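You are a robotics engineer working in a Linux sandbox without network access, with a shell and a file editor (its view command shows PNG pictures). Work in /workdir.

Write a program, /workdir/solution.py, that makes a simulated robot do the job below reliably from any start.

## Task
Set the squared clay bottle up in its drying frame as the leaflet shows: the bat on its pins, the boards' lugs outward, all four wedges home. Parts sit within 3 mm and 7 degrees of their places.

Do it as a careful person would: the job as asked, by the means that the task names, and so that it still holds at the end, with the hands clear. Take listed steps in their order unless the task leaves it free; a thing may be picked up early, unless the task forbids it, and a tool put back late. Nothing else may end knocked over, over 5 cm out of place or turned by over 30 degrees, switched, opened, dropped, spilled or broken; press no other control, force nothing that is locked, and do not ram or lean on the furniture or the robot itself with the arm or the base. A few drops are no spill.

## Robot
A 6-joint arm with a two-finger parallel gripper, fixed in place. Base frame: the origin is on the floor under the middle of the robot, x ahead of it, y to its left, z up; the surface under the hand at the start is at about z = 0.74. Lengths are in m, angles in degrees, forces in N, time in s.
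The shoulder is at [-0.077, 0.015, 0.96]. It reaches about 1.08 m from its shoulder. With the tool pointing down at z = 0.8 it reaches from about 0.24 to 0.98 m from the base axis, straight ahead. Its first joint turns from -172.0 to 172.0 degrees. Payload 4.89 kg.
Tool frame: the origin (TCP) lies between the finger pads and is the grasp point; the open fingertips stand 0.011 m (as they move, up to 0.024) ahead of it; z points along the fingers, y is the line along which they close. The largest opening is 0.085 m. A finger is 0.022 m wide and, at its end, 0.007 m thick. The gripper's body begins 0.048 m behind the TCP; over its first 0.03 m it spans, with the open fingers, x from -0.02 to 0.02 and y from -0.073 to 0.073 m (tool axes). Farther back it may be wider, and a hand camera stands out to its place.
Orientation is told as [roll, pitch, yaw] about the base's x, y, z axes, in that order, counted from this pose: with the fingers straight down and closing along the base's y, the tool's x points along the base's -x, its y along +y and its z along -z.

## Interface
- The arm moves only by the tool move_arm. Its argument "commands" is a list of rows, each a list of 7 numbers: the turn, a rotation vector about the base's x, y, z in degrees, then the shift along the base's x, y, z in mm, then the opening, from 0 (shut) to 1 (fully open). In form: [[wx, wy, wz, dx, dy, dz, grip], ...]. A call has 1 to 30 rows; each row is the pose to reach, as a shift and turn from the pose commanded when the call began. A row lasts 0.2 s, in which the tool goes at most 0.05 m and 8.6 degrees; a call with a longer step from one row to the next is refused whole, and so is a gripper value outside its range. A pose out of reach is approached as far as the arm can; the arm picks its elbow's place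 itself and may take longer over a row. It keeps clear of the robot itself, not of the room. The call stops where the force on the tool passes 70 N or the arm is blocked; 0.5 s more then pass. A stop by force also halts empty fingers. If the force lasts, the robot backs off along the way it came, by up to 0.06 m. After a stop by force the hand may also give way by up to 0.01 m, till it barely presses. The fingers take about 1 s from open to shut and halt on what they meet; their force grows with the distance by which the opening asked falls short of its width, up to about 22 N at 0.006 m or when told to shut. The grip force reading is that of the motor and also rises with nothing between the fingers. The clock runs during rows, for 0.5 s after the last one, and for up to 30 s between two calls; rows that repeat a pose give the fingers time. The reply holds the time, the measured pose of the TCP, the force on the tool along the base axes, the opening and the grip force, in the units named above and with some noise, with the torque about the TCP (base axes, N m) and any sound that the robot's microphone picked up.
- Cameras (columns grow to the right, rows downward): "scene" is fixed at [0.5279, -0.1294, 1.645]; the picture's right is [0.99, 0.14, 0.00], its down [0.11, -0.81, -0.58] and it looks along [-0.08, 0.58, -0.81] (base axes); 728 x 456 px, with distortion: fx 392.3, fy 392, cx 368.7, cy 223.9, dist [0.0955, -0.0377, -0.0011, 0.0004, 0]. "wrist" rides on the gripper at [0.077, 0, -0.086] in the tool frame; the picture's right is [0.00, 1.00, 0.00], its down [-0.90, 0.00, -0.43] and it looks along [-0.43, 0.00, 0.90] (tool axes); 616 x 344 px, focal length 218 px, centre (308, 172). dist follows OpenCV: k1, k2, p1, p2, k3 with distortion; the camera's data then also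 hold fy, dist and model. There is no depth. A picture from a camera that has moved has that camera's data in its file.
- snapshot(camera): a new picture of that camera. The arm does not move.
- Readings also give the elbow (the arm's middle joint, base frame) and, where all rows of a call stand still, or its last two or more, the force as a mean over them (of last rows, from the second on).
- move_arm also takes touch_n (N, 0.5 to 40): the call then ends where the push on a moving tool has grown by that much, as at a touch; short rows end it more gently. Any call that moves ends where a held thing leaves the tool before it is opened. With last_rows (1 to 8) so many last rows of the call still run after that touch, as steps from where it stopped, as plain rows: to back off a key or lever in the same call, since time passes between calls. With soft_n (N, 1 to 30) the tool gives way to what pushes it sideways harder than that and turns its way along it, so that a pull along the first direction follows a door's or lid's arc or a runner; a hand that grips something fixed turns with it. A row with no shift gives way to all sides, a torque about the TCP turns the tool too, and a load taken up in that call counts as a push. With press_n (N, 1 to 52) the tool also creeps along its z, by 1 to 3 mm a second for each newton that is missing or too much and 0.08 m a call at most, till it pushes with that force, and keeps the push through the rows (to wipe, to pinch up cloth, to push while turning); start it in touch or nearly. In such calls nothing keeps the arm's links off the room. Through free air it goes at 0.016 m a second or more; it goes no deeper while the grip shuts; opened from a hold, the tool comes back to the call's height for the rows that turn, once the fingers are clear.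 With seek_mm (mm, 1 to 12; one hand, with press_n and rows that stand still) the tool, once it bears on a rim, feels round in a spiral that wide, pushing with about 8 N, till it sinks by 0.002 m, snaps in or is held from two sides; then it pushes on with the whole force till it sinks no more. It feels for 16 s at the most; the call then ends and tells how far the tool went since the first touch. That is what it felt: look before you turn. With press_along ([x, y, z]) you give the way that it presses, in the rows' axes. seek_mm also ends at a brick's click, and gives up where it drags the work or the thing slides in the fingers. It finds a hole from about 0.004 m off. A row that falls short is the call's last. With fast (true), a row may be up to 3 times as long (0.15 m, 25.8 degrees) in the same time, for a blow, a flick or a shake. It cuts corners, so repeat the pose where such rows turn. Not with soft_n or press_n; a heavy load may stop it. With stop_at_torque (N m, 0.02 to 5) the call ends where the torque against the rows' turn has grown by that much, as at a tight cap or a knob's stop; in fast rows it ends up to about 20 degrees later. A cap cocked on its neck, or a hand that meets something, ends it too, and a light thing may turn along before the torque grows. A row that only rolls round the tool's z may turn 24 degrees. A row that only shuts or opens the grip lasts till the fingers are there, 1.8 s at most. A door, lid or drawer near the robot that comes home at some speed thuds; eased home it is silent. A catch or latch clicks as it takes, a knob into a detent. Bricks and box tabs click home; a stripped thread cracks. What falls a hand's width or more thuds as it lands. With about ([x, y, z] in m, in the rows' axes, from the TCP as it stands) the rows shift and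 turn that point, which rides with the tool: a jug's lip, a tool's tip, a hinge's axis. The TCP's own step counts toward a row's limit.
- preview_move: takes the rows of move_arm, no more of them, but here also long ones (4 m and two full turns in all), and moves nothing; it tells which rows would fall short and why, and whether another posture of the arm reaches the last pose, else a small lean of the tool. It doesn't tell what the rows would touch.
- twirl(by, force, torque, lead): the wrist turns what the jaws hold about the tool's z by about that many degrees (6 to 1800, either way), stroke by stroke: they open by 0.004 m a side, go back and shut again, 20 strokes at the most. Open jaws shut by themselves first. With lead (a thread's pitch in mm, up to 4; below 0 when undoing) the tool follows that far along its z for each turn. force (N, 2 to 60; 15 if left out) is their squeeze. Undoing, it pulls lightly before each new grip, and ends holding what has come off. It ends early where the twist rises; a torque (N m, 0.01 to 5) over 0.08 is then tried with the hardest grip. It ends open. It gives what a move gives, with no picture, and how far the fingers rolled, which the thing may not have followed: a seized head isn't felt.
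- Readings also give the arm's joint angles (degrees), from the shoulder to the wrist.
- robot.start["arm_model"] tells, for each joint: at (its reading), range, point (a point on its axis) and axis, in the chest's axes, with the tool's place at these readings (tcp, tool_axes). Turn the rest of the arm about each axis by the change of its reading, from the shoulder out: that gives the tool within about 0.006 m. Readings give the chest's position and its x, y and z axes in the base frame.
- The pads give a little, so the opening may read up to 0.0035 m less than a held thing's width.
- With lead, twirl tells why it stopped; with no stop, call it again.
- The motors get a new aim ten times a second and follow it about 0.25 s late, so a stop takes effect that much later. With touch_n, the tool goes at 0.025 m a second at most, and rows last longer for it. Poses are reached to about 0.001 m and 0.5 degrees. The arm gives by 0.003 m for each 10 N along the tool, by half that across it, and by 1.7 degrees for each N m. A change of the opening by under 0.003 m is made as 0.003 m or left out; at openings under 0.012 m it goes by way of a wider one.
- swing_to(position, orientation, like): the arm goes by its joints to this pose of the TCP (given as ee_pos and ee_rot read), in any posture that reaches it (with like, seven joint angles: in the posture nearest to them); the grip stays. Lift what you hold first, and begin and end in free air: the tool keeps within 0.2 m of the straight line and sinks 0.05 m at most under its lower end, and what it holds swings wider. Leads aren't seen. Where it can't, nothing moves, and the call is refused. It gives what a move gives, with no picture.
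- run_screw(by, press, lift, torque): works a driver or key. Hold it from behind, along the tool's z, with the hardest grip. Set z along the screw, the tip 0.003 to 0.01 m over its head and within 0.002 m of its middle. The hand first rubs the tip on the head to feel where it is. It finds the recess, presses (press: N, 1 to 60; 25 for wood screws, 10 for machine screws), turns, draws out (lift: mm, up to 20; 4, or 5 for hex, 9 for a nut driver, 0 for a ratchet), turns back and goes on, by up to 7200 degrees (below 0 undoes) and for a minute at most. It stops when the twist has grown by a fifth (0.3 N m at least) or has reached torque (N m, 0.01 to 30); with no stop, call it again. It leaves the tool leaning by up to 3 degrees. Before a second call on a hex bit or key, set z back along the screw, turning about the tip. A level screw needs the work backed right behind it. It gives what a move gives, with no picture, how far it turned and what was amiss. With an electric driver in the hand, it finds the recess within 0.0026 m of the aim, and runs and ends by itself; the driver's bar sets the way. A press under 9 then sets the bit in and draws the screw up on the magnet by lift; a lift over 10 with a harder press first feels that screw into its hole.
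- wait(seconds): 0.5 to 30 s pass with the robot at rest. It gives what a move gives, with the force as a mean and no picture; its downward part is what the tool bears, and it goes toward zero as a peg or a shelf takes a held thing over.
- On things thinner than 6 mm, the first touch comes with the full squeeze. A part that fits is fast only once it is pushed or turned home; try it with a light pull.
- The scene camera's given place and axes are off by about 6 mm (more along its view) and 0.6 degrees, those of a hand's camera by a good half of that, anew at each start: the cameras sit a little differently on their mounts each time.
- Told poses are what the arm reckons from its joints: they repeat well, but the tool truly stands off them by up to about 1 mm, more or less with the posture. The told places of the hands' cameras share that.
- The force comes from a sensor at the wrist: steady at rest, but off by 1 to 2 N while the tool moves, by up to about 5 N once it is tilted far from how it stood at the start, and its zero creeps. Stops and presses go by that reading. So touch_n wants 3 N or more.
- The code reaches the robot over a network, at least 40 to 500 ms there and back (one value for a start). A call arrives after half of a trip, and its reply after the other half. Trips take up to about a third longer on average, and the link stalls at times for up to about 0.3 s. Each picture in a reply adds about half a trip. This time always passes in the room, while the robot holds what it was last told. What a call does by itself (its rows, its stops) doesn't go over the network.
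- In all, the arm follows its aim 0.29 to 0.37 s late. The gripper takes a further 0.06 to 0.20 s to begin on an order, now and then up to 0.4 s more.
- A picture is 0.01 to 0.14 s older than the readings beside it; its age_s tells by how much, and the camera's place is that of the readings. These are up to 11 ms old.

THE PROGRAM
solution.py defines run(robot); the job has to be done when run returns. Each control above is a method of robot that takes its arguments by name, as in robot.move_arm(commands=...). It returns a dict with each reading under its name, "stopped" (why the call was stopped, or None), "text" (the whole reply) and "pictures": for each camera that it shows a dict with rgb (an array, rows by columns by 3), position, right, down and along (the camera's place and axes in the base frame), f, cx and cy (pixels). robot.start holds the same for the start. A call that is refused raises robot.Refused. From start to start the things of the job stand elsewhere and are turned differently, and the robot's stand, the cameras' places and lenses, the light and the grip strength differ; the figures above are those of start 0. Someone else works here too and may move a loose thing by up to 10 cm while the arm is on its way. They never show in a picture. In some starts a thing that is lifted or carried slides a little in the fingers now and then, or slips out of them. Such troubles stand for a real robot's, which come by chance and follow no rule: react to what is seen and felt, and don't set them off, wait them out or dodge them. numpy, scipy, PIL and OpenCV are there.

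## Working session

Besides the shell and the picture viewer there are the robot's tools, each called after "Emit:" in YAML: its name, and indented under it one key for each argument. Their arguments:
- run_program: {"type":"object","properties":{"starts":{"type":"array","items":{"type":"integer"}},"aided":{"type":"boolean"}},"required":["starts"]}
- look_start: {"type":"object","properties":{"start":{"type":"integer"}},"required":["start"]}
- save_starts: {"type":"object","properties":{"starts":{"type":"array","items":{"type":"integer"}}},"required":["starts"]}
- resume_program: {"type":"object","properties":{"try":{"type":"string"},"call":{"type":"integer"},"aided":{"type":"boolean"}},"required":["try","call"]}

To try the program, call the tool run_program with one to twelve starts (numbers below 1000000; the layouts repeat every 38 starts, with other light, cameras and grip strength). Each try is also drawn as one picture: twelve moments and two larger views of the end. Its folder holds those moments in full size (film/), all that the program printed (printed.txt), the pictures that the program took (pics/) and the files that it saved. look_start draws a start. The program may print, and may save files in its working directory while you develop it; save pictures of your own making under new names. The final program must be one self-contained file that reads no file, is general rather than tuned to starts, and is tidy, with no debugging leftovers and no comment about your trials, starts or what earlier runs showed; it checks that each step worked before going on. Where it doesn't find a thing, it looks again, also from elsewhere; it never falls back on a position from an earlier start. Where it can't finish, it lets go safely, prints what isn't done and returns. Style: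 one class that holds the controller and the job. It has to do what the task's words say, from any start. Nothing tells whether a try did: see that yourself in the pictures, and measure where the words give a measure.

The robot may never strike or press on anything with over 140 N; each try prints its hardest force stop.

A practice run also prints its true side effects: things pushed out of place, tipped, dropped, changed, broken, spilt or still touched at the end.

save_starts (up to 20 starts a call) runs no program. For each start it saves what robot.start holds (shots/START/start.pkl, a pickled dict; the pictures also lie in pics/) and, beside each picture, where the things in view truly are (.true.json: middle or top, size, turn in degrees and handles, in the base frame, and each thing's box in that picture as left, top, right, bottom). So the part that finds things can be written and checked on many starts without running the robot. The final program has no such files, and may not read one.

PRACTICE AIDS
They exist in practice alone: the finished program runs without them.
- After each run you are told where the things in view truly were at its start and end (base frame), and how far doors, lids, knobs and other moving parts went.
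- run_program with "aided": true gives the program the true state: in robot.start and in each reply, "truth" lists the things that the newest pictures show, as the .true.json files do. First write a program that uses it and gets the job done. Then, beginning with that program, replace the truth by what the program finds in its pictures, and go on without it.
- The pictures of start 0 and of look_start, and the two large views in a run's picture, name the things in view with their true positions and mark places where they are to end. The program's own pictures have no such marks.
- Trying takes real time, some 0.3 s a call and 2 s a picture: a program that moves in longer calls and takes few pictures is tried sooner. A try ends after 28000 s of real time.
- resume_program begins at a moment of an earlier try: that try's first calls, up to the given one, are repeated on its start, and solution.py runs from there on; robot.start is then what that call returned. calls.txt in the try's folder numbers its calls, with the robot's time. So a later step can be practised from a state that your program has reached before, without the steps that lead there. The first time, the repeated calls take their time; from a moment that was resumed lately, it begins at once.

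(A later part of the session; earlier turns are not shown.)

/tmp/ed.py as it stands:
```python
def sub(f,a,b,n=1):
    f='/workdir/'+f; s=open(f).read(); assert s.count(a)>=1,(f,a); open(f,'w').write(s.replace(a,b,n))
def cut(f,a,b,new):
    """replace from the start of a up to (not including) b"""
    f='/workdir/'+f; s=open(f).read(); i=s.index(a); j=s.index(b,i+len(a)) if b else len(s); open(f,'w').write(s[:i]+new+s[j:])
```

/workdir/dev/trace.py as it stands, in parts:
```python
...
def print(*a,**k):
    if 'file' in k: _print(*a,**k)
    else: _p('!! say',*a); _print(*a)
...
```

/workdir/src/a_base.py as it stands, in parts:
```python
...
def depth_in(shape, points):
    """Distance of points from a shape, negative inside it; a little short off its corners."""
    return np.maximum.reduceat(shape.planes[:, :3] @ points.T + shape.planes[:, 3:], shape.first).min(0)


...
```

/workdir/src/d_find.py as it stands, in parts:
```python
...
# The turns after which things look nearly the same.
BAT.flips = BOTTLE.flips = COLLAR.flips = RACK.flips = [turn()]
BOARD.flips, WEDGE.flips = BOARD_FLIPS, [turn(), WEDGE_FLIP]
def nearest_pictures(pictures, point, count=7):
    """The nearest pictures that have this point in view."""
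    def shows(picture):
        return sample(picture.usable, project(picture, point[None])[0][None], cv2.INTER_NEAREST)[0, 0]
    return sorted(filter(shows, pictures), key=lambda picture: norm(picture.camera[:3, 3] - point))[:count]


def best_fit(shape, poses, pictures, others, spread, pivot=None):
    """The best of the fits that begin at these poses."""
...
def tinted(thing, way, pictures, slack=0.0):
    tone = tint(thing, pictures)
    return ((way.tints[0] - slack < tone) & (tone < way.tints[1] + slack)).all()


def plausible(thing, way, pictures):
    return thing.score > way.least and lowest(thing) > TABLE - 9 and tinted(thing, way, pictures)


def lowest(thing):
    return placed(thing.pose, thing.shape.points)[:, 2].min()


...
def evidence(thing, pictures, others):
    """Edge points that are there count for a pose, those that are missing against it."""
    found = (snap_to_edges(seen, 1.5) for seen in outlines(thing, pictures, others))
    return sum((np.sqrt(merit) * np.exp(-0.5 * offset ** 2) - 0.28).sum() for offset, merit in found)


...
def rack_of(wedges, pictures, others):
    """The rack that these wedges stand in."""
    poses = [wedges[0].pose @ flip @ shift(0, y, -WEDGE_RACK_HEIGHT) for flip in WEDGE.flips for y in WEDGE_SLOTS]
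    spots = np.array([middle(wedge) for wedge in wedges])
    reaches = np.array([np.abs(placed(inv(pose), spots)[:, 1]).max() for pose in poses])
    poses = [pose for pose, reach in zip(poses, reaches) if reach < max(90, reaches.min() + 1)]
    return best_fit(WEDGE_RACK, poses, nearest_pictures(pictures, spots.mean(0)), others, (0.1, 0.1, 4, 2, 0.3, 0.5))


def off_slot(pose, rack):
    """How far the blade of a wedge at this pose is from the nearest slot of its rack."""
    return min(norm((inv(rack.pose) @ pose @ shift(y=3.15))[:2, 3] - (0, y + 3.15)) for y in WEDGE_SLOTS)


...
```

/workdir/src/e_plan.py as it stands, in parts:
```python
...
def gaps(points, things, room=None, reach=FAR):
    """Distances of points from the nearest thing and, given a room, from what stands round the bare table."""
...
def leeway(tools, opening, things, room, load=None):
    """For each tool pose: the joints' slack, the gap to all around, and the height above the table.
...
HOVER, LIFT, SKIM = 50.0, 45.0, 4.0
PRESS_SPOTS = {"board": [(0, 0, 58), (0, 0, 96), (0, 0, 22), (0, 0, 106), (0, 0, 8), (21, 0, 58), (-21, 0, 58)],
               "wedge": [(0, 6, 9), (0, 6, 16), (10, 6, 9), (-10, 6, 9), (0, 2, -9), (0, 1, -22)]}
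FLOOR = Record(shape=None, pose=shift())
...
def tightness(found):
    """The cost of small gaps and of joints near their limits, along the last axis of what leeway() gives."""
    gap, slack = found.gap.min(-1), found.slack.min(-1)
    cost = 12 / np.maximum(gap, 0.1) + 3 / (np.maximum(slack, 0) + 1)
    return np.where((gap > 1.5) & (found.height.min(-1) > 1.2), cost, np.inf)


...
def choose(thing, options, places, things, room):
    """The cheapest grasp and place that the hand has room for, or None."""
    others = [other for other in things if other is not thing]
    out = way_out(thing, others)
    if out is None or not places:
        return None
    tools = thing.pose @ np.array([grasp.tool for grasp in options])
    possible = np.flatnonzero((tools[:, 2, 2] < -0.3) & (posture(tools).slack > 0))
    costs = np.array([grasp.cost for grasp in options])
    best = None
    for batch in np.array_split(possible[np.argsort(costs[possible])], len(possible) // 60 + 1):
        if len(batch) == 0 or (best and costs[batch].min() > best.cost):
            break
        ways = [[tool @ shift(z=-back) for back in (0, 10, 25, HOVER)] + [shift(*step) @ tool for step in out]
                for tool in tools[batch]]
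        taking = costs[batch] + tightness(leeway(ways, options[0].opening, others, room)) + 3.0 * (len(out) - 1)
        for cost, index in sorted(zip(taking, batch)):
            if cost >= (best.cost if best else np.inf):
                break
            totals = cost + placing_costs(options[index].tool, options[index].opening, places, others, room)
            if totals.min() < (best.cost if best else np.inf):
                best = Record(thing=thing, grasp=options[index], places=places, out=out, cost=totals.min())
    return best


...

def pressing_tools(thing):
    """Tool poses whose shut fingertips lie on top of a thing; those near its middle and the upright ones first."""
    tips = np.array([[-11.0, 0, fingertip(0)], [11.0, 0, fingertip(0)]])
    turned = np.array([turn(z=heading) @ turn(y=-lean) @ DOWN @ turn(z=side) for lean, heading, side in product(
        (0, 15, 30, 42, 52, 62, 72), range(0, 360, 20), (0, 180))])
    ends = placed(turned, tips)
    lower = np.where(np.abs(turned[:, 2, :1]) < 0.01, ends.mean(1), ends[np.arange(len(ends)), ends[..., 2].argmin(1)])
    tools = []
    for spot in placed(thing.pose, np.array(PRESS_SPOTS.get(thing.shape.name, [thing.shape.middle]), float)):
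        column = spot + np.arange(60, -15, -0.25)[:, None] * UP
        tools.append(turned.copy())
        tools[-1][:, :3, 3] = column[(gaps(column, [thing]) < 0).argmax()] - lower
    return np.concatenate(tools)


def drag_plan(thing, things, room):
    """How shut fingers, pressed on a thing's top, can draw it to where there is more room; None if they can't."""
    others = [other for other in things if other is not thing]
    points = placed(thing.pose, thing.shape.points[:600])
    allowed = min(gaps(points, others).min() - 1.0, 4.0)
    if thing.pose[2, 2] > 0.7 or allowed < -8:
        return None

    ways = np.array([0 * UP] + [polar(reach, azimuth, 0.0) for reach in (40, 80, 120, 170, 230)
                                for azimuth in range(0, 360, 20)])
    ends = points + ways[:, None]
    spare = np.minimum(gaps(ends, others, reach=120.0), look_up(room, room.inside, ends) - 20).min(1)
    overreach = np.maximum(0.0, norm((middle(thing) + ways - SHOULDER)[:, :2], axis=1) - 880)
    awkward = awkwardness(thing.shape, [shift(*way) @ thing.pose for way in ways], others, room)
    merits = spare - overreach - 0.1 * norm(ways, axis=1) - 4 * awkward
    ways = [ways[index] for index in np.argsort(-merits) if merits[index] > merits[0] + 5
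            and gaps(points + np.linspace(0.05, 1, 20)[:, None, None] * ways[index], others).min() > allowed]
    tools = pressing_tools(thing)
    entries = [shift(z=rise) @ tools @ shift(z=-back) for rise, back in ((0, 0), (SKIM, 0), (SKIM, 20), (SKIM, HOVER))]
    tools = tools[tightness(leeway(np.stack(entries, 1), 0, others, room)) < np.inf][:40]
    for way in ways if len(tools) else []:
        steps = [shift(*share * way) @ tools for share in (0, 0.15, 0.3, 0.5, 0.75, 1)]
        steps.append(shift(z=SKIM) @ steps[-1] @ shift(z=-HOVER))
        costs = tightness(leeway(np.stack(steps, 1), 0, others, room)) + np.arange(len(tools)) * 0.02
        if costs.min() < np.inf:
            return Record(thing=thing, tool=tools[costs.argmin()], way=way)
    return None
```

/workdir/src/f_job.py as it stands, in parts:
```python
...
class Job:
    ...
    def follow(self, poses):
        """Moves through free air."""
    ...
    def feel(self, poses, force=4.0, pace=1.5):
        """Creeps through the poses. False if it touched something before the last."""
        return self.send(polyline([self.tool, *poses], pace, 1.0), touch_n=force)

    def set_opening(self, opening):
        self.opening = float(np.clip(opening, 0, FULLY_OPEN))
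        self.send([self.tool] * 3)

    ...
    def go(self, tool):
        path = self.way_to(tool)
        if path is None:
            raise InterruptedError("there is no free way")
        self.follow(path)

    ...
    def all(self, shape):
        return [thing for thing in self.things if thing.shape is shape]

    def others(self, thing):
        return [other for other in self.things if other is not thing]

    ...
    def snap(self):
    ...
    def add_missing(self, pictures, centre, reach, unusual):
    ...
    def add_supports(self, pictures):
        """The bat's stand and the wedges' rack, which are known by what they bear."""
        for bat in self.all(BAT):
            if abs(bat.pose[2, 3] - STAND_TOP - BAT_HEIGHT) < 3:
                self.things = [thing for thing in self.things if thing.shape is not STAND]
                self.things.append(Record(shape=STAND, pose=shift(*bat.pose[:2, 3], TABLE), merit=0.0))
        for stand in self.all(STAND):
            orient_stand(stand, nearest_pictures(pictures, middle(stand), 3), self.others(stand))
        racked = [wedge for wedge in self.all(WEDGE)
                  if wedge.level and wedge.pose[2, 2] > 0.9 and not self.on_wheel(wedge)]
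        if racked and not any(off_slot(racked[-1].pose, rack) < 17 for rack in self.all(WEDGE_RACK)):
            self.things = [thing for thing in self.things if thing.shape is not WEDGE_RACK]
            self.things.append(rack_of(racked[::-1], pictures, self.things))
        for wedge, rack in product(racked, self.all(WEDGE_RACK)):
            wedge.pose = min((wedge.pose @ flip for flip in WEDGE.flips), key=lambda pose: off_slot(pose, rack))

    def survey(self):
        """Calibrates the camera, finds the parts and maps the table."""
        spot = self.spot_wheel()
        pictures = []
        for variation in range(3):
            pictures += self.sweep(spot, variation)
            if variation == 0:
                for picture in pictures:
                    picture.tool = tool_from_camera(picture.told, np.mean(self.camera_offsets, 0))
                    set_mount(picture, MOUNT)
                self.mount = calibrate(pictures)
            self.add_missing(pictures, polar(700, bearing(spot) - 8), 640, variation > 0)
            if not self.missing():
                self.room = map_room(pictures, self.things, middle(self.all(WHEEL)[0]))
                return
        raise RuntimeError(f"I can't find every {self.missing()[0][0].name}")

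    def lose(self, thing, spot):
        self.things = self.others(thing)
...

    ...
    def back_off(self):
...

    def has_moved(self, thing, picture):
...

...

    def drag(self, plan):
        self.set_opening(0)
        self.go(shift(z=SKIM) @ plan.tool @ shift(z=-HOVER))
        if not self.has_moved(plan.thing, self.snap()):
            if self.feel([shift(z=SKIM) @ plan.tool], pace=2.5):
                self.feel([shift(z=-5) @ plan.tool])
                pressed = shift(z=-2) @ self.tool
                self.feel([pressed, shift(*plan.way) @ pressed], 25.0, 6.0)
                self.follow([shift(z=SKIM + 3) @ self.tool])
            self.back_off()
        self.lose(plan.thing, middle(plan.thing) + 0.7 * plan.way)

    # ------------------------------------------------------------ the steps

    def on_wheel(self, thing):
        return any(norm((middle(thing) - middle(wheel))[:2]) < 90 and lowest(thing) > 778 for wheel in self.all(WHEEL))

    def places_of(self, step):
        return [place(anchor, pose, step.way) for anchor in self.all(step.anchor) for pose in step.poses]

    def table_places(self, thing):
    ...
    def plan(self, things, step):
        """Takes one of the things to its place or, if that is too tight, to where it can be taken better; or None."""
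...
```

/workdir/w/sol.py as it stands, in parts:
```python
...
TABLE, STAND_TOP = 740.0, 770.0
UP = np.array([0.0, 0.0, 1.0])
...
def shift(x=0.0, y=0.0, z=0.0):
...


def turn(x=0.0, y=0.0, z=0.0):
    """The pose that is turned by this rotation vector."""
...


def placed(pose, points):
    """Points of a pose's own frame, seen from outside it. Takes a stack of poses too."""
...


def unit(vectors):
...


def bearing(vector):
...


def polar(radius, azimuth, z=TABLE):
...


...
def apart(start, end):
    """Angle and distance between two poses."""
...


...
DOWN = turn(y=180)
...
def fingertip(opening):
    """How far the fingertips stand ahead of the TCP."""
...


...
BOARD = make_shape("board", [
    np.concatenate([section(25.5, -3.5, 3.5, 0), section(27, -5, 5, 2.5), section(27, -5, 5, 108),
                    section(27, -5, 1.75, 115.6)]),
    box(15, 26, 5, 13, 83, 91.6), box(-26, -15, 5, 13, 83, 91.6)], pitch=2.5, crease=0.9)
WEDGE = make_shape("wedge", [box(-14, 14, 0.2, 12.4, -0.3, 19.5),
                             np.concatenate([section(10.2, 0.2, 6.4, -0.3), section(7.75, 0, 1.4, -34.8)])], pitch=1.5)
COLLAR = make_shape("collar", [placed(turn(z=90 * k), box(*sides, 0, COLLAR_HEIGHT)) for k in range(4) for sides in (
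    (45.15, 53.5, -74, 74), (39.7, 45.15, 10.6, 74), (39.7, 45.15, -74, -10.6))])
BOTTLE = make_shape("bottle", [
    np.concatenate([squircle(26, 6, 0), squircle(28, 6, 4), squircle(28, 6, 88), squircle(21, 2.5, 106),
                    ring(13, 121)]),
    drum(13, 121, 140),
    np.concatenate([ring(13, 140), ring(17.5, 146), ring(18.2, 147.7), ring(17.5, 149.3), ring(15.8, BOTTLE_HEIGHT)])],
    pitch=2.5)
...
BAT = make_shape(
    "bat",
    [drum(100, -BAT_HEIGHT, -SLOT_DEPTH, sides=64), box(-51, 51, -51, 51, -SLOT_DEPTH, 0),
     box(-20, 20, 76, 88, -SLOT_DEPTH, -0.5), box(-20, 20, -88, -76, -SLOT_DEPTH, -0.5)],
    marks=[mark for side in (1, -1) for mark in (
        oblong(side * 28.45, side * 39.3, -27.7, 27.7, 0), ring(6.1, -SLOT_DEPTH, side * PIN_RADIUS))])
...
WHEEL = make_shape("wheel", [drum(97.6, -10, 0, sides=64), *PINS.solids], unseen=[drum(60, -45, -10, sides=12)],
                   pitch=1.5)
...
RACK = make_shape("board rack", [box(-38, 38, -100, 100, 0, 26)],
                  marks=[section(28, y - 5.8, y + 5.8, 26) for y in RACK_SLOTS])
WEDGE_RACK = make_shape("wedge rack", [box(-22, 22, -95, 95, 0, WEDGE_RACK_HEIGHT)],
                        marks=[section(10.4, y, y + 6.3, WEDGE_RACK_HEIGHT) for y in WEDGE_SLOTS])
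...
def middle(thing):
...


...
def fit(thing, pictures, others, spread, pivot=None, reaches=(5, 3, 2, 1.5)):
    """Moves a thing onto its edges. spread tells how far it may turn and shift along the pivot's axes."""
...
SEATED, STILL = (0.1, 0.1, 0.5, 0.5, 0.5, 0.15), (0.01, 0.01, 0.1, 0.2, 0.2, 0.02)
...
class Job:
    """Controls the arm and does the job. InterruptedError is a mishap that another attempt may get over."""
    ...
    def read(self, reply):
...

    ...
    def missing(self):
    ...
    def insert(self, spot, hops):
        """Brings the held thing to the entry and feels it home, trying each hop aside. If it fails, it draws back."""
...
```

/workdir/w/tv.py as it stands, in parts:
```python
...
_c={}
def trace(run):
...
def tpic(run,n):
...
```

View /workdir/w/m1.png

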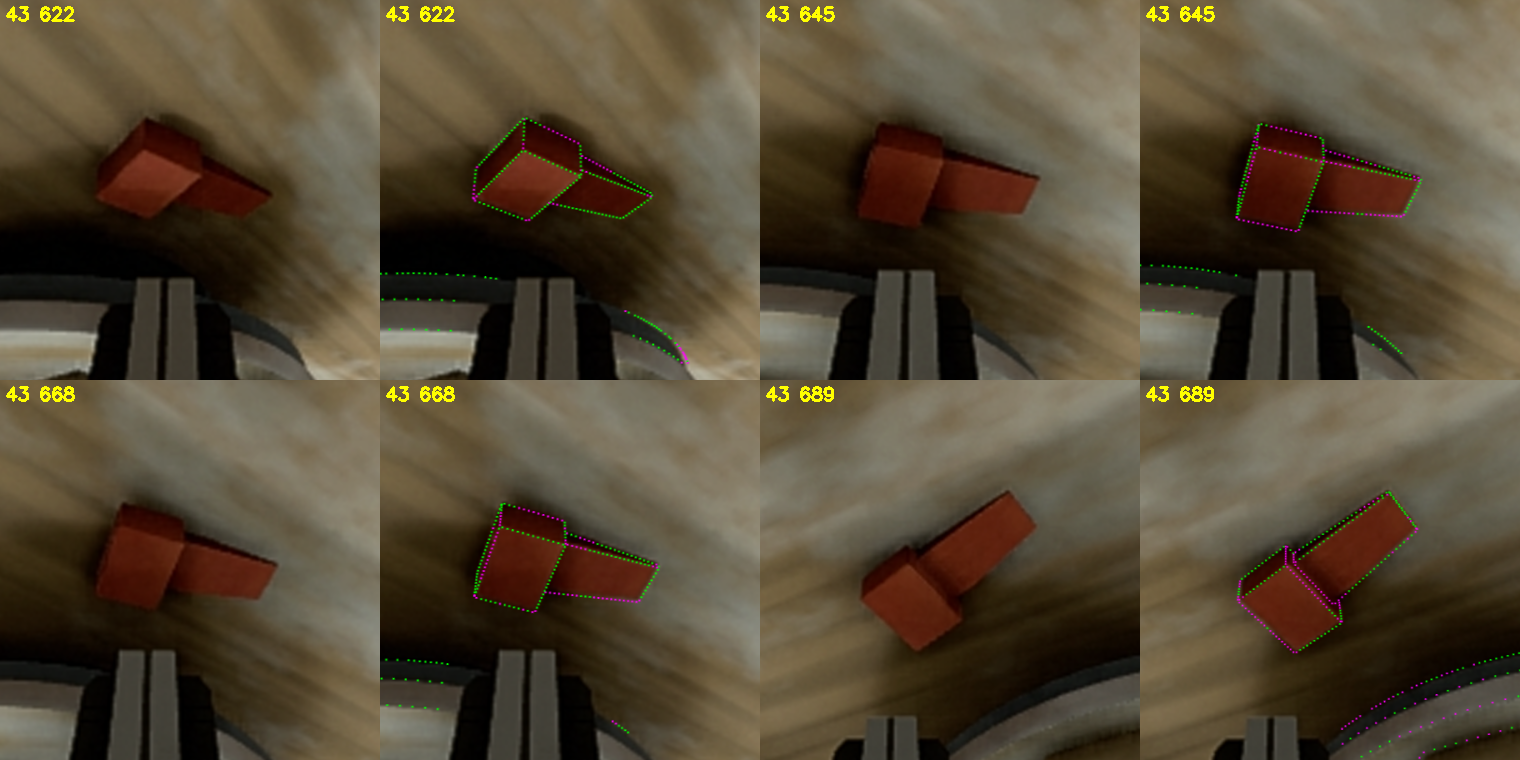

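```bash
cd /workdir && for f in runs/0*/trace.txt; do grep -A6 -E '!! drag [a-z]' $f | grep -E '!! drag |found' | sed "s|^|$(basename $(dirname $f)) |" | cut -c1-170; done | head -70; echo; for f in runs/02[2-9]*/trace.txt; do head -1 $f; done | grep -oE '(board rack|wedge rack|board|wedge|bat|bottle|collar|wheel)\[[-0-9, ]+\] [0-9.]+ L[0-9inf]+ t[0-9]+~?' | python -c "
import sys,re,collections
D=collections.defaultdict(list)
for l in sys.stdin:
    m=re.match(r'([a-z ]+)\[(.*)\] ([\d.]+) L(\S+) t(\d+)(~?)',l); t=int(m[5]); D[m[1],'stand' if t<20 else 'lie',m[6]].append(float(m[3]))
for k,v in sorted(D.items()): v.sort(); print(k,len(v),v[:8],v[len(v)//2])
"
```

```text
018_start24 [305 t653] !! drag board[983, 444, 746] 0.74 L198 t84 [  28. -158.    0.] (978.4 438.1 780.6 | -138.6 -65.7 -53.2)
018_start24 [319 t693] found board[1010, 287, 746] 0.60 L97 t84 | missing []
018_start24 [323 t707] !! drag board[1010, 287, 746] 0.72 L157 t84 [-123. -103.    0.] (1008.3 285.5 781.7 | -54.0 141.4 14.5)
018_start24 [336 t742] found board[890, 185, 746] 0.74 L119 t84 | missing []
019_start11 [293 t590] !! drag board[997, 298, 749] 0.59 L95 t90 [  28. -158.    0.] (994.6 297.7 776.3 | -23.1 148.5 6.2)
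019_start11 [305 t619] found board[1025, 142, 749] 0.57 L87 t90 | missing []
019_start11 [309 t629] !! drag board[1025, 142, 749] 0.60 L107 t90 [-92. -77.   0.] (1022.7 140.9 776.3 | -43.3 144.5 11.6)
019_start11 [322 t660] found board[939, 71, 749] 0.65 L60 t90 | missing []
021_start16 [186 t419] !! drag bottle[603, 395, 776] 0.54 L0 t90~ [  7. -39.   0.] (602.9 395.0 834.7 | -55.7 171.2 0.0)
021_start16 [199 t448] found bottle[627, 384, 768] 0.45 L0 t90 | missing []
027_start138 [308 t680] !! drag board[983, 445, 746] 0.79 L211 t84 [  30. -167.    0.] (980.5 443.9 781.6 | -26.1 148.0 7.0)
027_start138 [322 t714] found board[1012, 277, 746] 0.66 L97 t84 | missing []
027_start138 [326 t736] !! drag board[1012, 277, 746] 0.76 L170 t84 [-130. -109.    0.] (1009.8 276.2 781.6 | -26.1 148.0 7.0)
027_start138 [340 t772] found board[884, 168, 746] 0.79 L97 t84 | missing []
027_start239 [335 t774] !! drag board[997, 298, 749] 0.56 L131 t90 [  30. -167.    0.] (994.6 298.1 776.2 | 0.0 150.0 0.0)
027_start239 [349 t811] found board[1026, 132, 749] 0.57 L74 t90 | missing []
027_start239 [353 t835] !! drag board[1026, 132, 749] 0.55 L117 t90 [-92. -77.   0.] (1024.2 130.9 776.2 | -26.1 148.0 7.0)
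027_start239 [367 t871] found  | missing [('board', 1)]
027_start239 [376 t898] found  | missing [('board', 1)]
027_start643 [618 t1580] !! drag wedge[439, 588, 746] 0.58 L69 t90 [216. -79.   0.] (427.9 606.5 778.4 | 99.5 118.6 -26.7)
027_start643 [634 t1633] found wedge[482, 573, 746] 0.59 L52 t90 | missing []
027_start643 [640 t1650] !! drag wedge[482, 572, 746] 0.56 L51 t90 [-21. 118.   0.] (470.8 584.3 778.2 | 129.9 109.0 -17.1)
027_start643 [657 t1703] found wedge[481, 578, 746] 0.60 L39 t90 | missing []
027_start643 [663 t1720] !! drag wedge[482, 578, 746] 0.60 L65 t90 [-21. 118.   0.] (471.3 589.9 778.1 | 129.9 109.0 -17.1)
027_start643 [680 t1769] found wedge[479, 592, 746] 0.62 L45 t90 | missing []
027_start643 [686 t1786] !! drag wedge[479, 592, 746] 0.60 L130 t90 [-115.  199.    0.] (454.5 601.7 778.1 | 173.3 30.5 -22.8)
027_start643 [703 t1841] found wedge[476, 604, 746] 0.65 L39 t90 | missing []
027_start643 [709 t1858] !! drag wedge[476, 604, 746] 0.60 L74 t90 [-85. 147.   0.] (460.5 607.2 778.1 | 129.9 109.0 -17.1)
027_start643 [726 t1910] found wedge[477, 615, 746] 0.61 L45 t90 | missing []
027_start643 [731 t1924] !! drag wedge[477, 615, 746] 0.65 L93 t90 [-85. 147.   0.] (461.7 618.2 778.1 | 129.9 109.0 -17.1)
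027_start643 [747 t1973] found wedge[460, 649, 746] 0.58 L37 t90 | missing []

('bat', 'stand', '') 30 [0.58, 0.63, 0.63, 0.63, 0.64, 0.66, 0.66, 0.66] 0.68
('board', 'lie', '') 100 [0.56, 0.57, 0.57, 0.58, 0.58, 0.59, 0.59, 0.6] 0.67
('board', 'lie', '~') 9 [0.6, 0.63, 0.64, 0.67, 0.68, 0.71, 0.72, 0.73] 0.68
('board', 'stand', '') 9 [0.46, 0.49, 0.5, 0.51, 0.51, 0.52, 0.52, 0.57] 0.51
('board', 'stand', '~') 1 [0.3] 0.3
('board rack', 'stand', '') 30 [0.62, 0.65, 0.66, 0.66, 0.67, 0.67, 0.68, 0.68] 0.75
('bottle', 'stand', '') 30 [0.47, 0.47, 0.5, 0.5, 0.51, 0.52, 0.52, 0.52] 0.55
('collar', 'stand', '') 30 [0.49, 0.54, 0.54, 0.55, 0.56, 0.57, 0.57, 0.6] 0.62
('wedge', 'stand', '') 118 [0.33, 0.34, 0.35, 0.35, 0.35, 0.35, 0.35, 0.35] 0.41
('wedge rack', 'stand', '') 30 [0.3, 0.33, 0.34, 0.38, 0.4, 0.4, 0.4, 0.41] 0.45
('wheel', 'stand', '') 30 [0.48, 0.5, 0.51, 0.52, 0.52, 0.52, 0.52, 0.52] 0.55
```

```bash
cd /workdir && cp -r src w/src_027 && python - <<'E'
import sys; sys.path.insert(0,'/workdir/w')
from ed import sub
f='src/d_find.py'
sub(f,'''    return thing.score > way.least and lowest(thing) > TABLE - 9 and tinted(thing, way, pictures)
''','''    bottom = max(lowest(Record(shape=thing.shape, pose=thing.pose @ flip)) for flip in thing.shape.flips)
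    return thing.score > way.least and bottom > TABLE - 9 and tinted(thing, way, pictures)
''')
sub(f,'''BAT.flips = BOTTLE.flips = COLLAR.flips = RACK.flips = [turn()]''','''WHEEL.flips = BAT.flips = BOTTLE.flips = COLLAR.flips = RACK.flips = [turn()]''')
sub(f,'''def off_slot(pose, rack):''','''def orient_rack(rack, pictures, others):
    """Turns the wedges' rack end for end if the pictures speak for that. Only it shows on which side the blades are."""
    twins = [best_fit(WEDGE_RACK, [rack.pose @ flip], pictures, others, SEATED, reaches=(2.5, 1.5))
             for flip in WEDGE.flips]
    lead = min(rack.lead, 15.0) + evidence(twins[0], pictures, others) - evidence(twins[1], pictures, others)
    rack.pose, rack.lead = twins[1].pose if lead < 0 else rack.pose, abs(lead)


def off_slot(pose, rack):''')
E
grep -n "SEATED" src/*.py | cut -c1-140; cat w/ed.py
```

```text
src/d_find.py:291:    twins = [best_fit(WEDGE_RACK, [rack.pose @ flip], pictures, others, SEATED, reaches=(2.5, 1.5))
src/f_job.py:41:SEATED, STILL = (0.1, 0.1, 0.5, 0.5, 0.5, 0.15), (0.01, 0.01, 0.1, 0.2, 0.2, 0.02)
src/f_job.py:320:        fit(trial, [picture], others, SEATED, reaches=(3, 1.5))
src/f_job.py:526:        home = best_fit(thing.shape, [seat], pictures, others, SEATED)
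def sub(f,a,b,n=1):
    f='/workdir/'+f; s=open(f).read(); assert s.count(a)>=1,(f,a); open(f,'w').write(s.replace(a,b,n))
def cut(f,a,b,new):
    """replace from the start of a up to (not including) b"""
    f='/workdir/'+f; s=open(f).read(); i=s.index(a); j=s.index(b,i+len(a)) if b else len(s); open(f,'w').write(s[:i]+new+s[j:])
```

```bash
cd /workdir && python - <<'E'
import sys; sys.path.insert(0,'/workdir/w')
from ed import sub,cut
f='src/d_find.py'
cut(f,'def orient_rack(','def off_slot(','''def orient_rack(rack, pictures, others):
    """Turns the wedges' rack end for end if the pictures speak for that. Only it shows on which side the blades are."""
    same, turned = (Record(shape=WEDGE_RACK, pose=rack.pose @ flip) for flip in WEDGE.flips)
    for trial in (same, turned):
        fit(trial, pictures, others, (0.1, 0.1, 1, 1, 0.3, 0.5), reaches=(2.5, 1.5))
    lead = min(rack.lead, 15.0) + evidence(same, pictures, others) - evidence(turned, pictures, others)
    rack.pose, rack.lead = turned.pose if lead < 0 else rack.pose, abs(lead)


''')
sub(f,'''    return best_fit(WEDGE_RACK, poses, nearest_pictures(pictures, spots.mean(0)), others, (0.1, 0.1, 4, 2, 0.3, 0.5))
''','''    rack = best_fit(WEDGE_RACK, poses, nearest_pictures(pictures, spots.mean(0)), others, (0.1, 0.1, 4, 2, 0.3, 0.5))
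    return Record(**vars(rack), lead=0.0)
''')
f='src/f_job.py'
sub(f,'''        for wedge, rack in product(racked, self.all(WEDGE_RACK)):
            wedge.pose = min((wedge.pose @ flip for flip in WEDGE.flips), key=lambda pose: off_slot(pose, rack))
''','''        for rack in self.all(WEDGE_RACK):
            orient_rack(rack, nearest_pictures(pictures, middle(rack)), self.others(rack))
            for wedge in racked:
                wedge.pose = min((wedge.pose @ flip for flip in WEDGE.flips), key=lambda pose: off_slot(pose, rack))
''')
sub(f,'''            self.add_missing(pictures, polar(700, bearing(spot) - 8), 640, variation > 0)
''','''            self.add_missing(pictures, polar(700, bearing(spot) - 8), 640, variation > 0)
            if variation < 2:
                self.things = [thing for thing in self.things if thing.shape is not BOARD or thing.score > 0.4]
''')
cut(f,'    def drag(self, plan):','    # ------------------------------------------------------------ the steps','''    def drag(self, plan):
        self.set_opening(0)
        self.go(shift(z=SKIM) @ plan.tool @ shift(z=-HOVER))
        if not self.has_moved(plan.thing, self.snap()):
            if self.feel([shift(z=SKIM) @ plan.tool], pace=2.5):
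                touched = not self.feel([shift(z=-5 * plan.press) @ plan.tool])
                begin = shift(z=-2 * touched * plan.press) @ self.tool
                self.feel([begin, shift(*plan.way) @ begin], 25.0 if plan.press else 8.0, 6.0)
                self.follow([shift(z=SKIM + 3) @ self.tool])
            self.back_off()
        self.lose(plan.thing, middle(plan.thing) + 0.7 * plan.way)

''')
f='src/e_plan.py'
cut(f,'def pressing_tools(thing):','    others = [other for other in things if other is not thing]\n    points = placed(thing.pose, thing.shape.points[:600])\n    allowed = min(gaps(points, others)','''def poking_tools(spots, things, room):
    """Tool poses that bring the shut fingertips to these spots with room to spare; the upright ones first."""
    tips = np.array([[-11.0, 0, fingertip(0)], [11.0, 0, fingertip(0)]])
    turned = np.array([turn(z=heading) @ turn(y=-lean) @ DOWN @ turn(z=side) for lean, heading, side in product(
        (0, 15, 30, 42, 52, 62, 72), range(0, 360, 20), (0, 180))])
    ends = placed(turned, tips)
    lower = np.where(np.abs(turned[:, 2, :1]) < 0.01, ends.mean(1), ends[np.arange(len(ends)), ends[..., 2].argmin(1)])
    tools = np.tile(turned, (len(spots), 1, 1))
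    tools[:, :3, 3] = (spots[:, None] - lower).reshape(-1, 3)
    entries = [shift(z=rise) @ tools @ shift(z=-back) for rise, back in ((0, 0), (SKIM, 0), (SKIM, 20), (SKIM, HOVER))]
    return tools[tightness(leeway(np.stack(entries, 1), 0, things, room)) < np.inf][:40]


def drags(thing, ways, others, room):
    """Each way with the tools for it, and whether these press on the thing's top. Wedges are better pushed."""
    spots = placed(thing.pose, np.array(PRESS_SPOTS.get(thing.shape.name, [thing.shape.middle]), float))
    for way in ways[:24] if thing.shape is WEDGE else []:
        behind = np.array([*spots[0, :2], lowest(thing) + 3]) - np.outer((30, 52), unit(way))
        yield way, poking_tools(behind, others + [thing], room), False
    columns = spots[:, None] + np.arange(60, -15, -0.25)[:, None] * UP
    tools = poking_tools(columns[np.arange(len(spots)), (gaps(columns, [thing]) < 0).argmax(1)], others, room)
    for way in ways:
        yield way, tools, True


def drag_plan(thing, things, room):
    """How shut fingers can push or draw a thing to where there is more room; None if they can't."""
''')
cut(f,'    tools = pressing_tools(thing)\n',None,'''    for way, tools, press in drags(thing, ways, others, room):
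        steps = [shift(*share * way) @ tools for share in (0, 0.15, 0.3, 0.5, 0.75, 1)]
        steps.append(shift(z=SKIM) @ steps[-1] @ shift(z=-HOVER))
        costs = tightness(leeway(np.stack(steps, 1), 0, others, room)) + np.arange(len(tools)) * 0.02
        if costs.min(initial=np.inf) < np.inf:
            return Record(thing=thing, tool=tools[costs.argmin()], way=way, press=press)
    return None
''')
sub(f,'''"wedge": [(0, 6, 9), (0, 6, 16),''','''"wedge": [(0, 6, 6), (0, 6, 16),''')
E
tail -c 300 src/e_plan.py; python build.py log trace; ls w; sed -n 1,60p w/t_drag.py 2>/dev/null
```

```text
(shift(z=SKIM) @ steps[-1] @ shift(z=-HOVER))
        costs = tightness(leeway(np.stack(steps, 1), 0, others, room)) + np.arange(len(tools)) * 0.02
        if costs.min(initial=np.inf) < np.inf:
            return Record(thing=thing, tool=tools[costs.argmin()], way=way, press=press)
    return None
1979 lines
base.py
cal.py
cases.py
cv.py
ed.py
fitbottle.py
hv.py
m1.png
m2.png
m3.png
mc.sh
meas.py
mkstate.py
mont.py
o1.txt
o2.txt
orth.py
replay.py
rl.py
show.py
sol.py
src_027
st.py
state7.pkl
state_0.pkl
state_10.pkl
state_11.pkl
state_13.pkl
state_15.pkl
state_17.pkl
state_18.pkl
state_21.pkl
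state_22.pkl
state_3.pkl
state_7.pkl
state_9.pkl
t1.py
t2.py
t_c.py
t_dbg.py
t_find.py
t_guess.py
t_hold.py
t_mc.py
t_miss.py
t_plan.py
t_plan2.py
t_refit.py
t_room.py
t_same.py
t_search.py
t_self.py
t_settle.py
t_shape.py
t_weight.py
t_wrack.py
tab.py
tr.sh
tv.py
zoom.py
```

```bash
cd /workdir && cat w/mkstate.py; cat w/t_mc.py | head -50; cat w/mc.sh
```

```text
import sys; sys.path.insert(0,'/workdir/w')
from replay import *
for run in sys.argv[1:]:
    g=replay(run,30,own=True); J=g['J']
    pickle.dump(dict(things=[(t.shape.name,t.pose,getattr(t,'score',0),getattr(t,'level',1)) for t in J.things],room=J.room,tool=J.tool),open('/workdir/w/state_%s.pkl'%run.split('start')[1],'wb'))
import sys; sys.path.insert(0,'/workdir/w')
from st import *
def scene(f,upto):
    J=load(f); bat=J.all(BAT)[0]; J.all(STAND)[0].pose=shift(*bat.pose[:2,3],740)@turn(z=bearing(bat.pose[:,0])-25)
    for st in STEPS[:upto]:
        t=[k for k in J.loose() if k.shape is st.shape][0]; sp=J.places_of(st)[0]; t.pose=sp.anchor.pose@sp.pose
        if st.shape is BAT and t.pose[:2,1]@t.pose[:2,3]<0: t.pose=t.pose@turn(z=180)
    return J
def sim(J,t,st,n=7):
    o=[]
    for it in range(n):
        J.tries=it+1; p=J.plan([t],st); O=J.others(t)
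        if p is None:
            p=drag_plan(t,J.things,J.room)
            if p: o.append('DRAG%.0f'%norm(p.way)); t.pose=shift(*p.way)@t.pose; continue
            return o+['NONE']
        spot=p.places[np.argmin(placing_costs(p.grasp.tool,p.grasp.opening,p.places,O,J.room))]
        o.append(getattr(spot.anchor.shape,'name','table')+('/slide' if len(p.out)>1 else '')); t.pose=spot.anchor.pose@spot.pose
        if J.sitter(st): return o
    return o+['LOOP']
def drop(J,t,rng,ends,beds,zs):
    while True:
        a=ends[rng.integers(len(ends))]; w=middle(J.all(WHEEL)[0]); c=a+(w-a)*rng.uniform(0,1)+rng.normal(0,55,3)
        z=zs[rng.integers(len(zs))]; bed=beds[rng.integers(len(beds))]
        if z and not 62<norm((c-w)[:2])<92: continue
        pose=turn(z=rng.uniform(0,360))@shift(z=z)@bed; t.pose=shift(*(c-placed(pose,t.shape.middle[None])[0])[:2])@pose
        pts=placed(t.pose,t.shape.points)+[0,0,.8]
        if 0.2<gaps(pts,J.others(t)).min()<25 and look_up(J.room,J.room.inside,pts).min()>0: return
if __name__=='__main__':
    kind=sys.argv[1]; F=sorted(glob.glob('/workdir/w/state_*.pkl'))
    for seed in (range(int(sys.argv[2]),int(sys.argv[3])) if len(sys.argv)==4 else map(int,sys.argv[3:])):
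        rng=np.random.default_rng(seed); f=F[seed%len(F)]; t0=time.time()
        if kind=='wedge':
            J=scene(f,10); t=J.loose()[0]; st=STEPS[10]; drop(J,t,rng,[middle(J.all(WEDGE_RACK)[0])],WEDGE.beds[:2]*3+WEDGE.beds[2:5],[0,0,0,54.3])
        else:
            J=scene(f,5); t=[k for k in J.loose() if k.shape is BOARD][0]; st=STEPS[5]; drop(J,t,rng,[middle(J.all(RACK)[0])]*3+[middle(J.all(STAND)[0])],BOARD.beds[:2]*4+[shift(z=767)@turn(y=90)],[0])
        d='r%.0f z%.0f up%s gap %.0f'%(norm((middle(t)-middle(J.all(WHEEL)[0]))[:2]),lowest(t),t.pose[2,:3].round().astype(int),gaps(placed(t.pose,t.shape.points),J.others(t)).min())
        o=sim(J,t,st); print(seed,f[-6:-4],d,o,'%.0fs'%(time.time()-t0),flush=True)
export OMP_NUM_THREADS=1 OPENBLAS_NUM_THREADS=1; cd /workdir
timeout 560 python w/t_mc.py wedge ${1:-0} ${2:-100} > /tmp/o1.txt & timeout 560 python w/t_mc.py board ${1:-0} ${2:-100} > /tmp/o2.txt; wait; for f in /tmp/o1.txt /tmp/o2.txt; do wc -l $f; grep -c DRAG $f; grep -E 'NONE|LOOP' $f | sed "s/'table', 'table', 'table', 'table', /4t /"; done
```

```bash
cd /workdir && sed -i "s/o.append('DRAG%.0f'%norm(p.way))/o.append('DRAG%s%.0f'%('' if p.press else 'push',norm(p.way)))/" w/t_mc.py && export OMP_NUM_THREADS=1 OPENBLAS_NUM_THREADS=1; timeout 500 python w/t_mc.py wedge 0 80 > /tmp/o1.txt & timeout 500 python w/t_mc.py wedge 80 160 > /tmp/o2.txt; wait; cat /tmp/o1.txt /tmp/o2.txt | wc -l; cat /tmp/o1.txt /tmp/o2.txt | grep -E 'DRAG|NONE|LOOP' | cut -c1-170
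```

```text
70
0 _0 r105 z740 up[1 0 0] gap 8 ['DRAGpush230', 'wedge rack', 'collar'] 5s
1 10 r462 z740 up[-1  0  0] gap 5 ['DRAG170', 'wedge rack', 'collar'] 7s
3 13 r113 z740 up[ 0  0 -1] gap 5 ['DRAGpush230', 'table', 'wedge rack', 'collar'] 5s
4 15 r113 z740 up[ 0 -1  0] gap 21 ['DRAG230', 'wedge rack', 'collar'] 15s
5 17 r176 z740 up[0 1 0] gap 3 ['DRAGpush80', 'table', 'wedge rack', 'collar'] 2s
81 _3 r139 z740 up[ 0 -1  0] gap 22 ['DRAGpush230', 'wedge rack', 'collar'] 2s
82 _7 r373 z740 up[0 1 0] gap 12 ['DRAGpush230', 'wedge rack', 'collar'] 1s
83 _9 r123 z740 up[0 1 0] gap 22 ['DRAGpush170', 'table', 'collar'] 21s
85 10 r91 z740 up[ 0 -1  0] gap 0 ['NONE'] 55s
90 18 r111 z740 up[ 0 -1  0] gap 22 ['DRAG230', 'wedge rack', 'collar'] 26s
91 21 r246 z740 up[ 0  0 -1] gap 5 ['DRAG80', 'table', 'wedge rack', 'collar'] 7s
94 _7 r272 z740 up[0 1 0] gap 4 ['DRAGpush230', 'wedge rack', 'collar'] 1s
97 10 r125 z740 up[ 0 -1  0] gap 22 ['DRAGpush230', 'wedge rack', 'collar'] 2s
100 15 r112 z740 up[ 0  0 -1] gap 3 ['DRAGpush80', 'DRAGpush230', 'table', 'wedge rack', 'collar'] 24s
101 17 r126 z740 up[0 1 0] gap 22 ['DRAGpush170', 'collar'] 2s
110 11 r92 z740 up[0 1 0] gap 5 ['NONE'] 51s
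112 15 r99 z740 up[0 1 0] gap 14 ['DRAGpush230', 'wedge rack', 'collar'] 16s
116 22 r159 z740 up[ 0 -1  0] gap 12 ['DRAGpush230', 'wedge rack', 'collar'] 3s
118 _7 r254 z740 up[ 0  0 -1] gap 11 ['DRAGpush80', 'DRAGpush230', 'table', 'wedge rack', 'collar'] 3s
120 _0 r113 z740 up[0 1 0] gap 23 ['DRAGpush230', 'wedge rack', 'collar'] 2s
121 10 r360 z740 up[1 0 0] gap 2 ['DRAG230', 'wedge rack', 'collar'] 7s
122 11 r90 z740 up[1 0 0] gap 6 ['NONE'] 51s
124 15 r90 z794 up[ 0 -1  0] gap 1 ['DRAGpush170', 'wedge rack', 'collar'] 8s
125 17 r104 z740 up[ 0 -1  0] gap 22 ['DRAGpush230', 'wedge rack', 'collar'] 3s
132 _0 r92 z740 up[0 1 0] gap 2 ['DRAG230', 'wedge rack', 'collar'] 44s
133 10 r358 z740 up[0 1 0] gap 15 ['DRAGpush230', 'wedge rack', 'collar'] 1s
134 11 r130 z740 up[0 1 0] gap 22 ['DRAGpush170', 'table', 'wedge rack', 'collar'] 20s
136 15 r489 z740 up[1 0 0] gap 16 ['DRAGpush230', 'table', 'table', 'table', 'table', 'table', 'table', 'LOOP'] 6s
138 18 r121 z740 up[ 0  0 -1] gap 15 ['DRAGpush230', 'table', 'wedge rack', 'collar'] 4s
141 _3 r89 z740 up[0 1 0] gap 6 ['DRAGpush40', 'NONE'] 80s
142 _7 r489 z740 up[-1  0  0] gap 0 ['DRAG120', 'wedge rack', 'collar'] 6s
```

```bash
cd /workdir && tail -3 /tmp/o1.txt; tail -2 /tmp/o2.txt; export OMP_NUM_THREADS=1; timeout 100 python -X faulthandler -c "
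import faulthandler,sys,runpy; faulthandler.dump_traceback_later(60); sys.argv=['t_mc.py','wedge','6','8']; runpy.run_path('w/t_mc.py',run_name='__main__')" 2>&1 | tail -20
```

```text
3 13 r113 z740 up[ 0  0 -1] gap 5 ['DRAGpush230', 'table', 'wedge rack', 'collar'] 5s
4 15 r113 z740 up[ 0 -1  0] gap 21 ['DRAG230', 'wedge rack', 'collar'] 15s
5 17 r176 z740 up[0 1 0] gap 3 ['DRAGpush80', 'table', 'wedge rack', 'collar'] 2s
142 _7 r489 z740 up[-1  0  0] gap 0 ['DRAG120', 'wedge rack', 'collar'] 6s
143 _9 r331 z740 up[ 0 -1  0] gap 20 ['table', 'wedge rack', 'collar'] 2s
```

```bash
cd /workdir && export OMP_NUM_THREADS=1; /usr/bin/time -v timeout 100 python w/t_mc.py wedge 6 7 2>&1 | egrep -i 'maximum res|signal|exit|elapsed|^6'; python w/t_mc.py wedge 6 7; echo rc $?; free -m
```

```text
rc 137
               total        used        free      shared  buff/cache   available
Mem:            3984         227        3860          13          41        3757
Swap:              0           0           0bash:  6742 Killed                     python w/t_mc.py wedge 6 7
```

```bash
cd /workdir && python - <<'E'
import sys; sys.path.insert(0,'/workdir/w')
from ed import sub,cut
sub('src/a_base.py','''    return np.maximum.reduceat(shape.planes[:, :3] @ points.T + shape.planes[:, 3:], shape.first).min(0)
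''','''    if len(points) > 2000:
        return np.concatenate([depth_in(shape, batch) for batch in np.array_split(points, len(points) // 2000 + 1)])
    return np.maximum.reduceat(shape.planes[:, :3] @ points.T + shape.planes[:, 3:], shape.first).min(0)
''')
E
python build.py log trace; export OMP_NUM_THREADS=1; cat > /tmp/mem.py <<'E'
import sys,runpy,resource
sys.argv=sys.argv[1:]; runpy.run_path(sys.argv[0],run_name='__main__'); print('MB',resource.getrusage(0).ru_maxrss//1024)
E
python /tmp/mem.py w/t_mc.py wedge 6 7; python /tmp/mem.py w/t_mc.py wedge 85 86
```

```text
1981 lines
6 18 r74 z740 up[-1  0  0] gap 6 ['NONE'] 34s
MB 558
85 10 r91 z740 up[ 0 -1  0] gap 0 ['NONE'] 34s
MB 559
```

```bash
cd /workdir && cat > w/t_survey.py <<'E'
"""the survey's finding, with the current code, on the first sweep of logged runs"""
import sys,re; sys.path.insert(0,'/workdir/w')
from tv import *
import tv
def th(t): return '%s%s %.2f'%(t.shape.name,middle(t).round().astype(int).tolist(),getattr(t,'score',0))
for d in sys.argv[1:]:
    d=os.path.abspath(d); tv._c.clear(); _,L,T=trace(d); txt=open(d+'/trace.txt').read().split('\n')
    n1=int(re.match(r'\[(\d+)',txt[0])[1]); ns=[n for n in T if 3<n<=n1]; P=[tpic(d,n)[0] for n in ns]; K=tpic(d,ns[-1])[1]
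    J=Job.__new__(Job); J.things=[]; J.held=None; J.room=None
    J.add_missing(P,polar(700,bearing(middle([k for k in K if k.shape is WHEEL][0]))-8),640,False)
    def twin(a,B): return any(b.shape is a.shape and norm(middle(a)-middle(b))<4 and (a.shape not in(BOARD,WEDGE,WEDGE_RACK) or apart(a.pose,b.pose)[0]<15) for b in B)
    print(os.path.basename(d),'missing',[(s.name,n) for s,n in J.missing()],'new',[th(t) for t in J.things if not twin(t,K)],'gone',[th(t) for t in K if not twin(t,J.things)],flush=True)
E
export OMP_NUM_THREADS=1 OPENBLAS_NUM_THREADS=1; R=($(ls -d runs/02[0-7]_start*)); echo ${#R[@]}; (python w/t_survey.py ${R[@]:0:22} > /tmp/o1.txt 2>&1 &  python w/t_survey.py ${R[@]:22} > /tmp/o2.txt 2>&1; wait); cat /tmp/o1.txt /tmp/o2.txt | cut -c1-330
```

```text
43
020_start1 missing [] new [] gone []
020_start10 missing [] new [] gone []
020_start12 missing [] new [] gone []
020_start3 missing [] new [] gone []
020_start5 missing [] new [] gone []
020_start8 missing [] new [] gone []
021_start13 missing [] new [] gone []
021_start16 missing [] new [] gone []
021_start17 missing [] new [] gone []
021_start19 missing [] new [] gone []
021_start20 missing [] new [] gone []
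021_start21 missing [] new [] gone []
Traceback (most recent call last):
  File "/workdir/w/t_survey.py", line 7, in <module>
    d=os.path.abspath(d); tv._c.clear(); _,L,T=trace(d); txt=open(d+'/trace.txt').read().split('\n')
                                               ~~~~~^^^
  File "/workdir/w/tv.py", line 8, in trace
    d,L=readlog(run); _c[run]=d,L,{e['n']:e for e in pickle.load(open(d+'/trace.pkl','rb'))}
        ~~~~~~~^^^^^
  File "/workdir/w/rl.py", line 8, in readlog
    d=rundir(r); L=pickle.load(open(d+'/log.pkl','rb'))
                               ~~~~^^^^^^^^^^^^^^^^^^^
FileNotFoundError: [Errno 2] No such file or directory: '/workdir/runs/022_start13/log.pkl'
024_start27 missing [] new [] gone []
024_start28 missing [] new [] gone []
024_start7 missing [] new [] gone []
025_start29 missing [] new [] gone []
025_start31 missing [] new [] gone []
025_start32 missing [] new [] gone []
025_start33 missing [] new ['wedge[155, 877, 776] 0.33'] gone []
025_start34 missing [] new [] gone []
025_start35 missing [] new [] gone []
026_start26 missing [] new [] gone []
026_start28 missing [] new [] gone []
026_start32 missing [] new [] gone []
026_start35 missing [] new [] gone []
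026_start36 missing [] new [] gone []
026_start37 missing [('wedge', 1)] new [] gone []
027_start138 missing [] new [] gone []
027_start239 missing [] new ['wedge[331, 759, 776] 0.44', 'wedge[365, 793, 776] 0.39', 'wedge[297, 726, 776] 0.36', 'wedge[399, 826, 776] 0.38', 'wedge rack[353, 780, 762] 0.41'] gone ['wedge[331, 759, 776] 0.44', 'wedge[365, 792, 776] 0.39', 'wedge[297, 725, 776] 0.36', 'wedge[399, 826, 776] 0.38', 'wedge rack[344, 772, 762] 0.
027_start340 missing [] new [] gone []
027_start441 missing [] new ['board[842, 329, 749] 0.66'] gone []
027_start542 missing [] new [] gone []
027_start643 missing [] new ['board[769, 63, 749] 0.60'] gone ['board[362, 1042, 821] 0.30']
```

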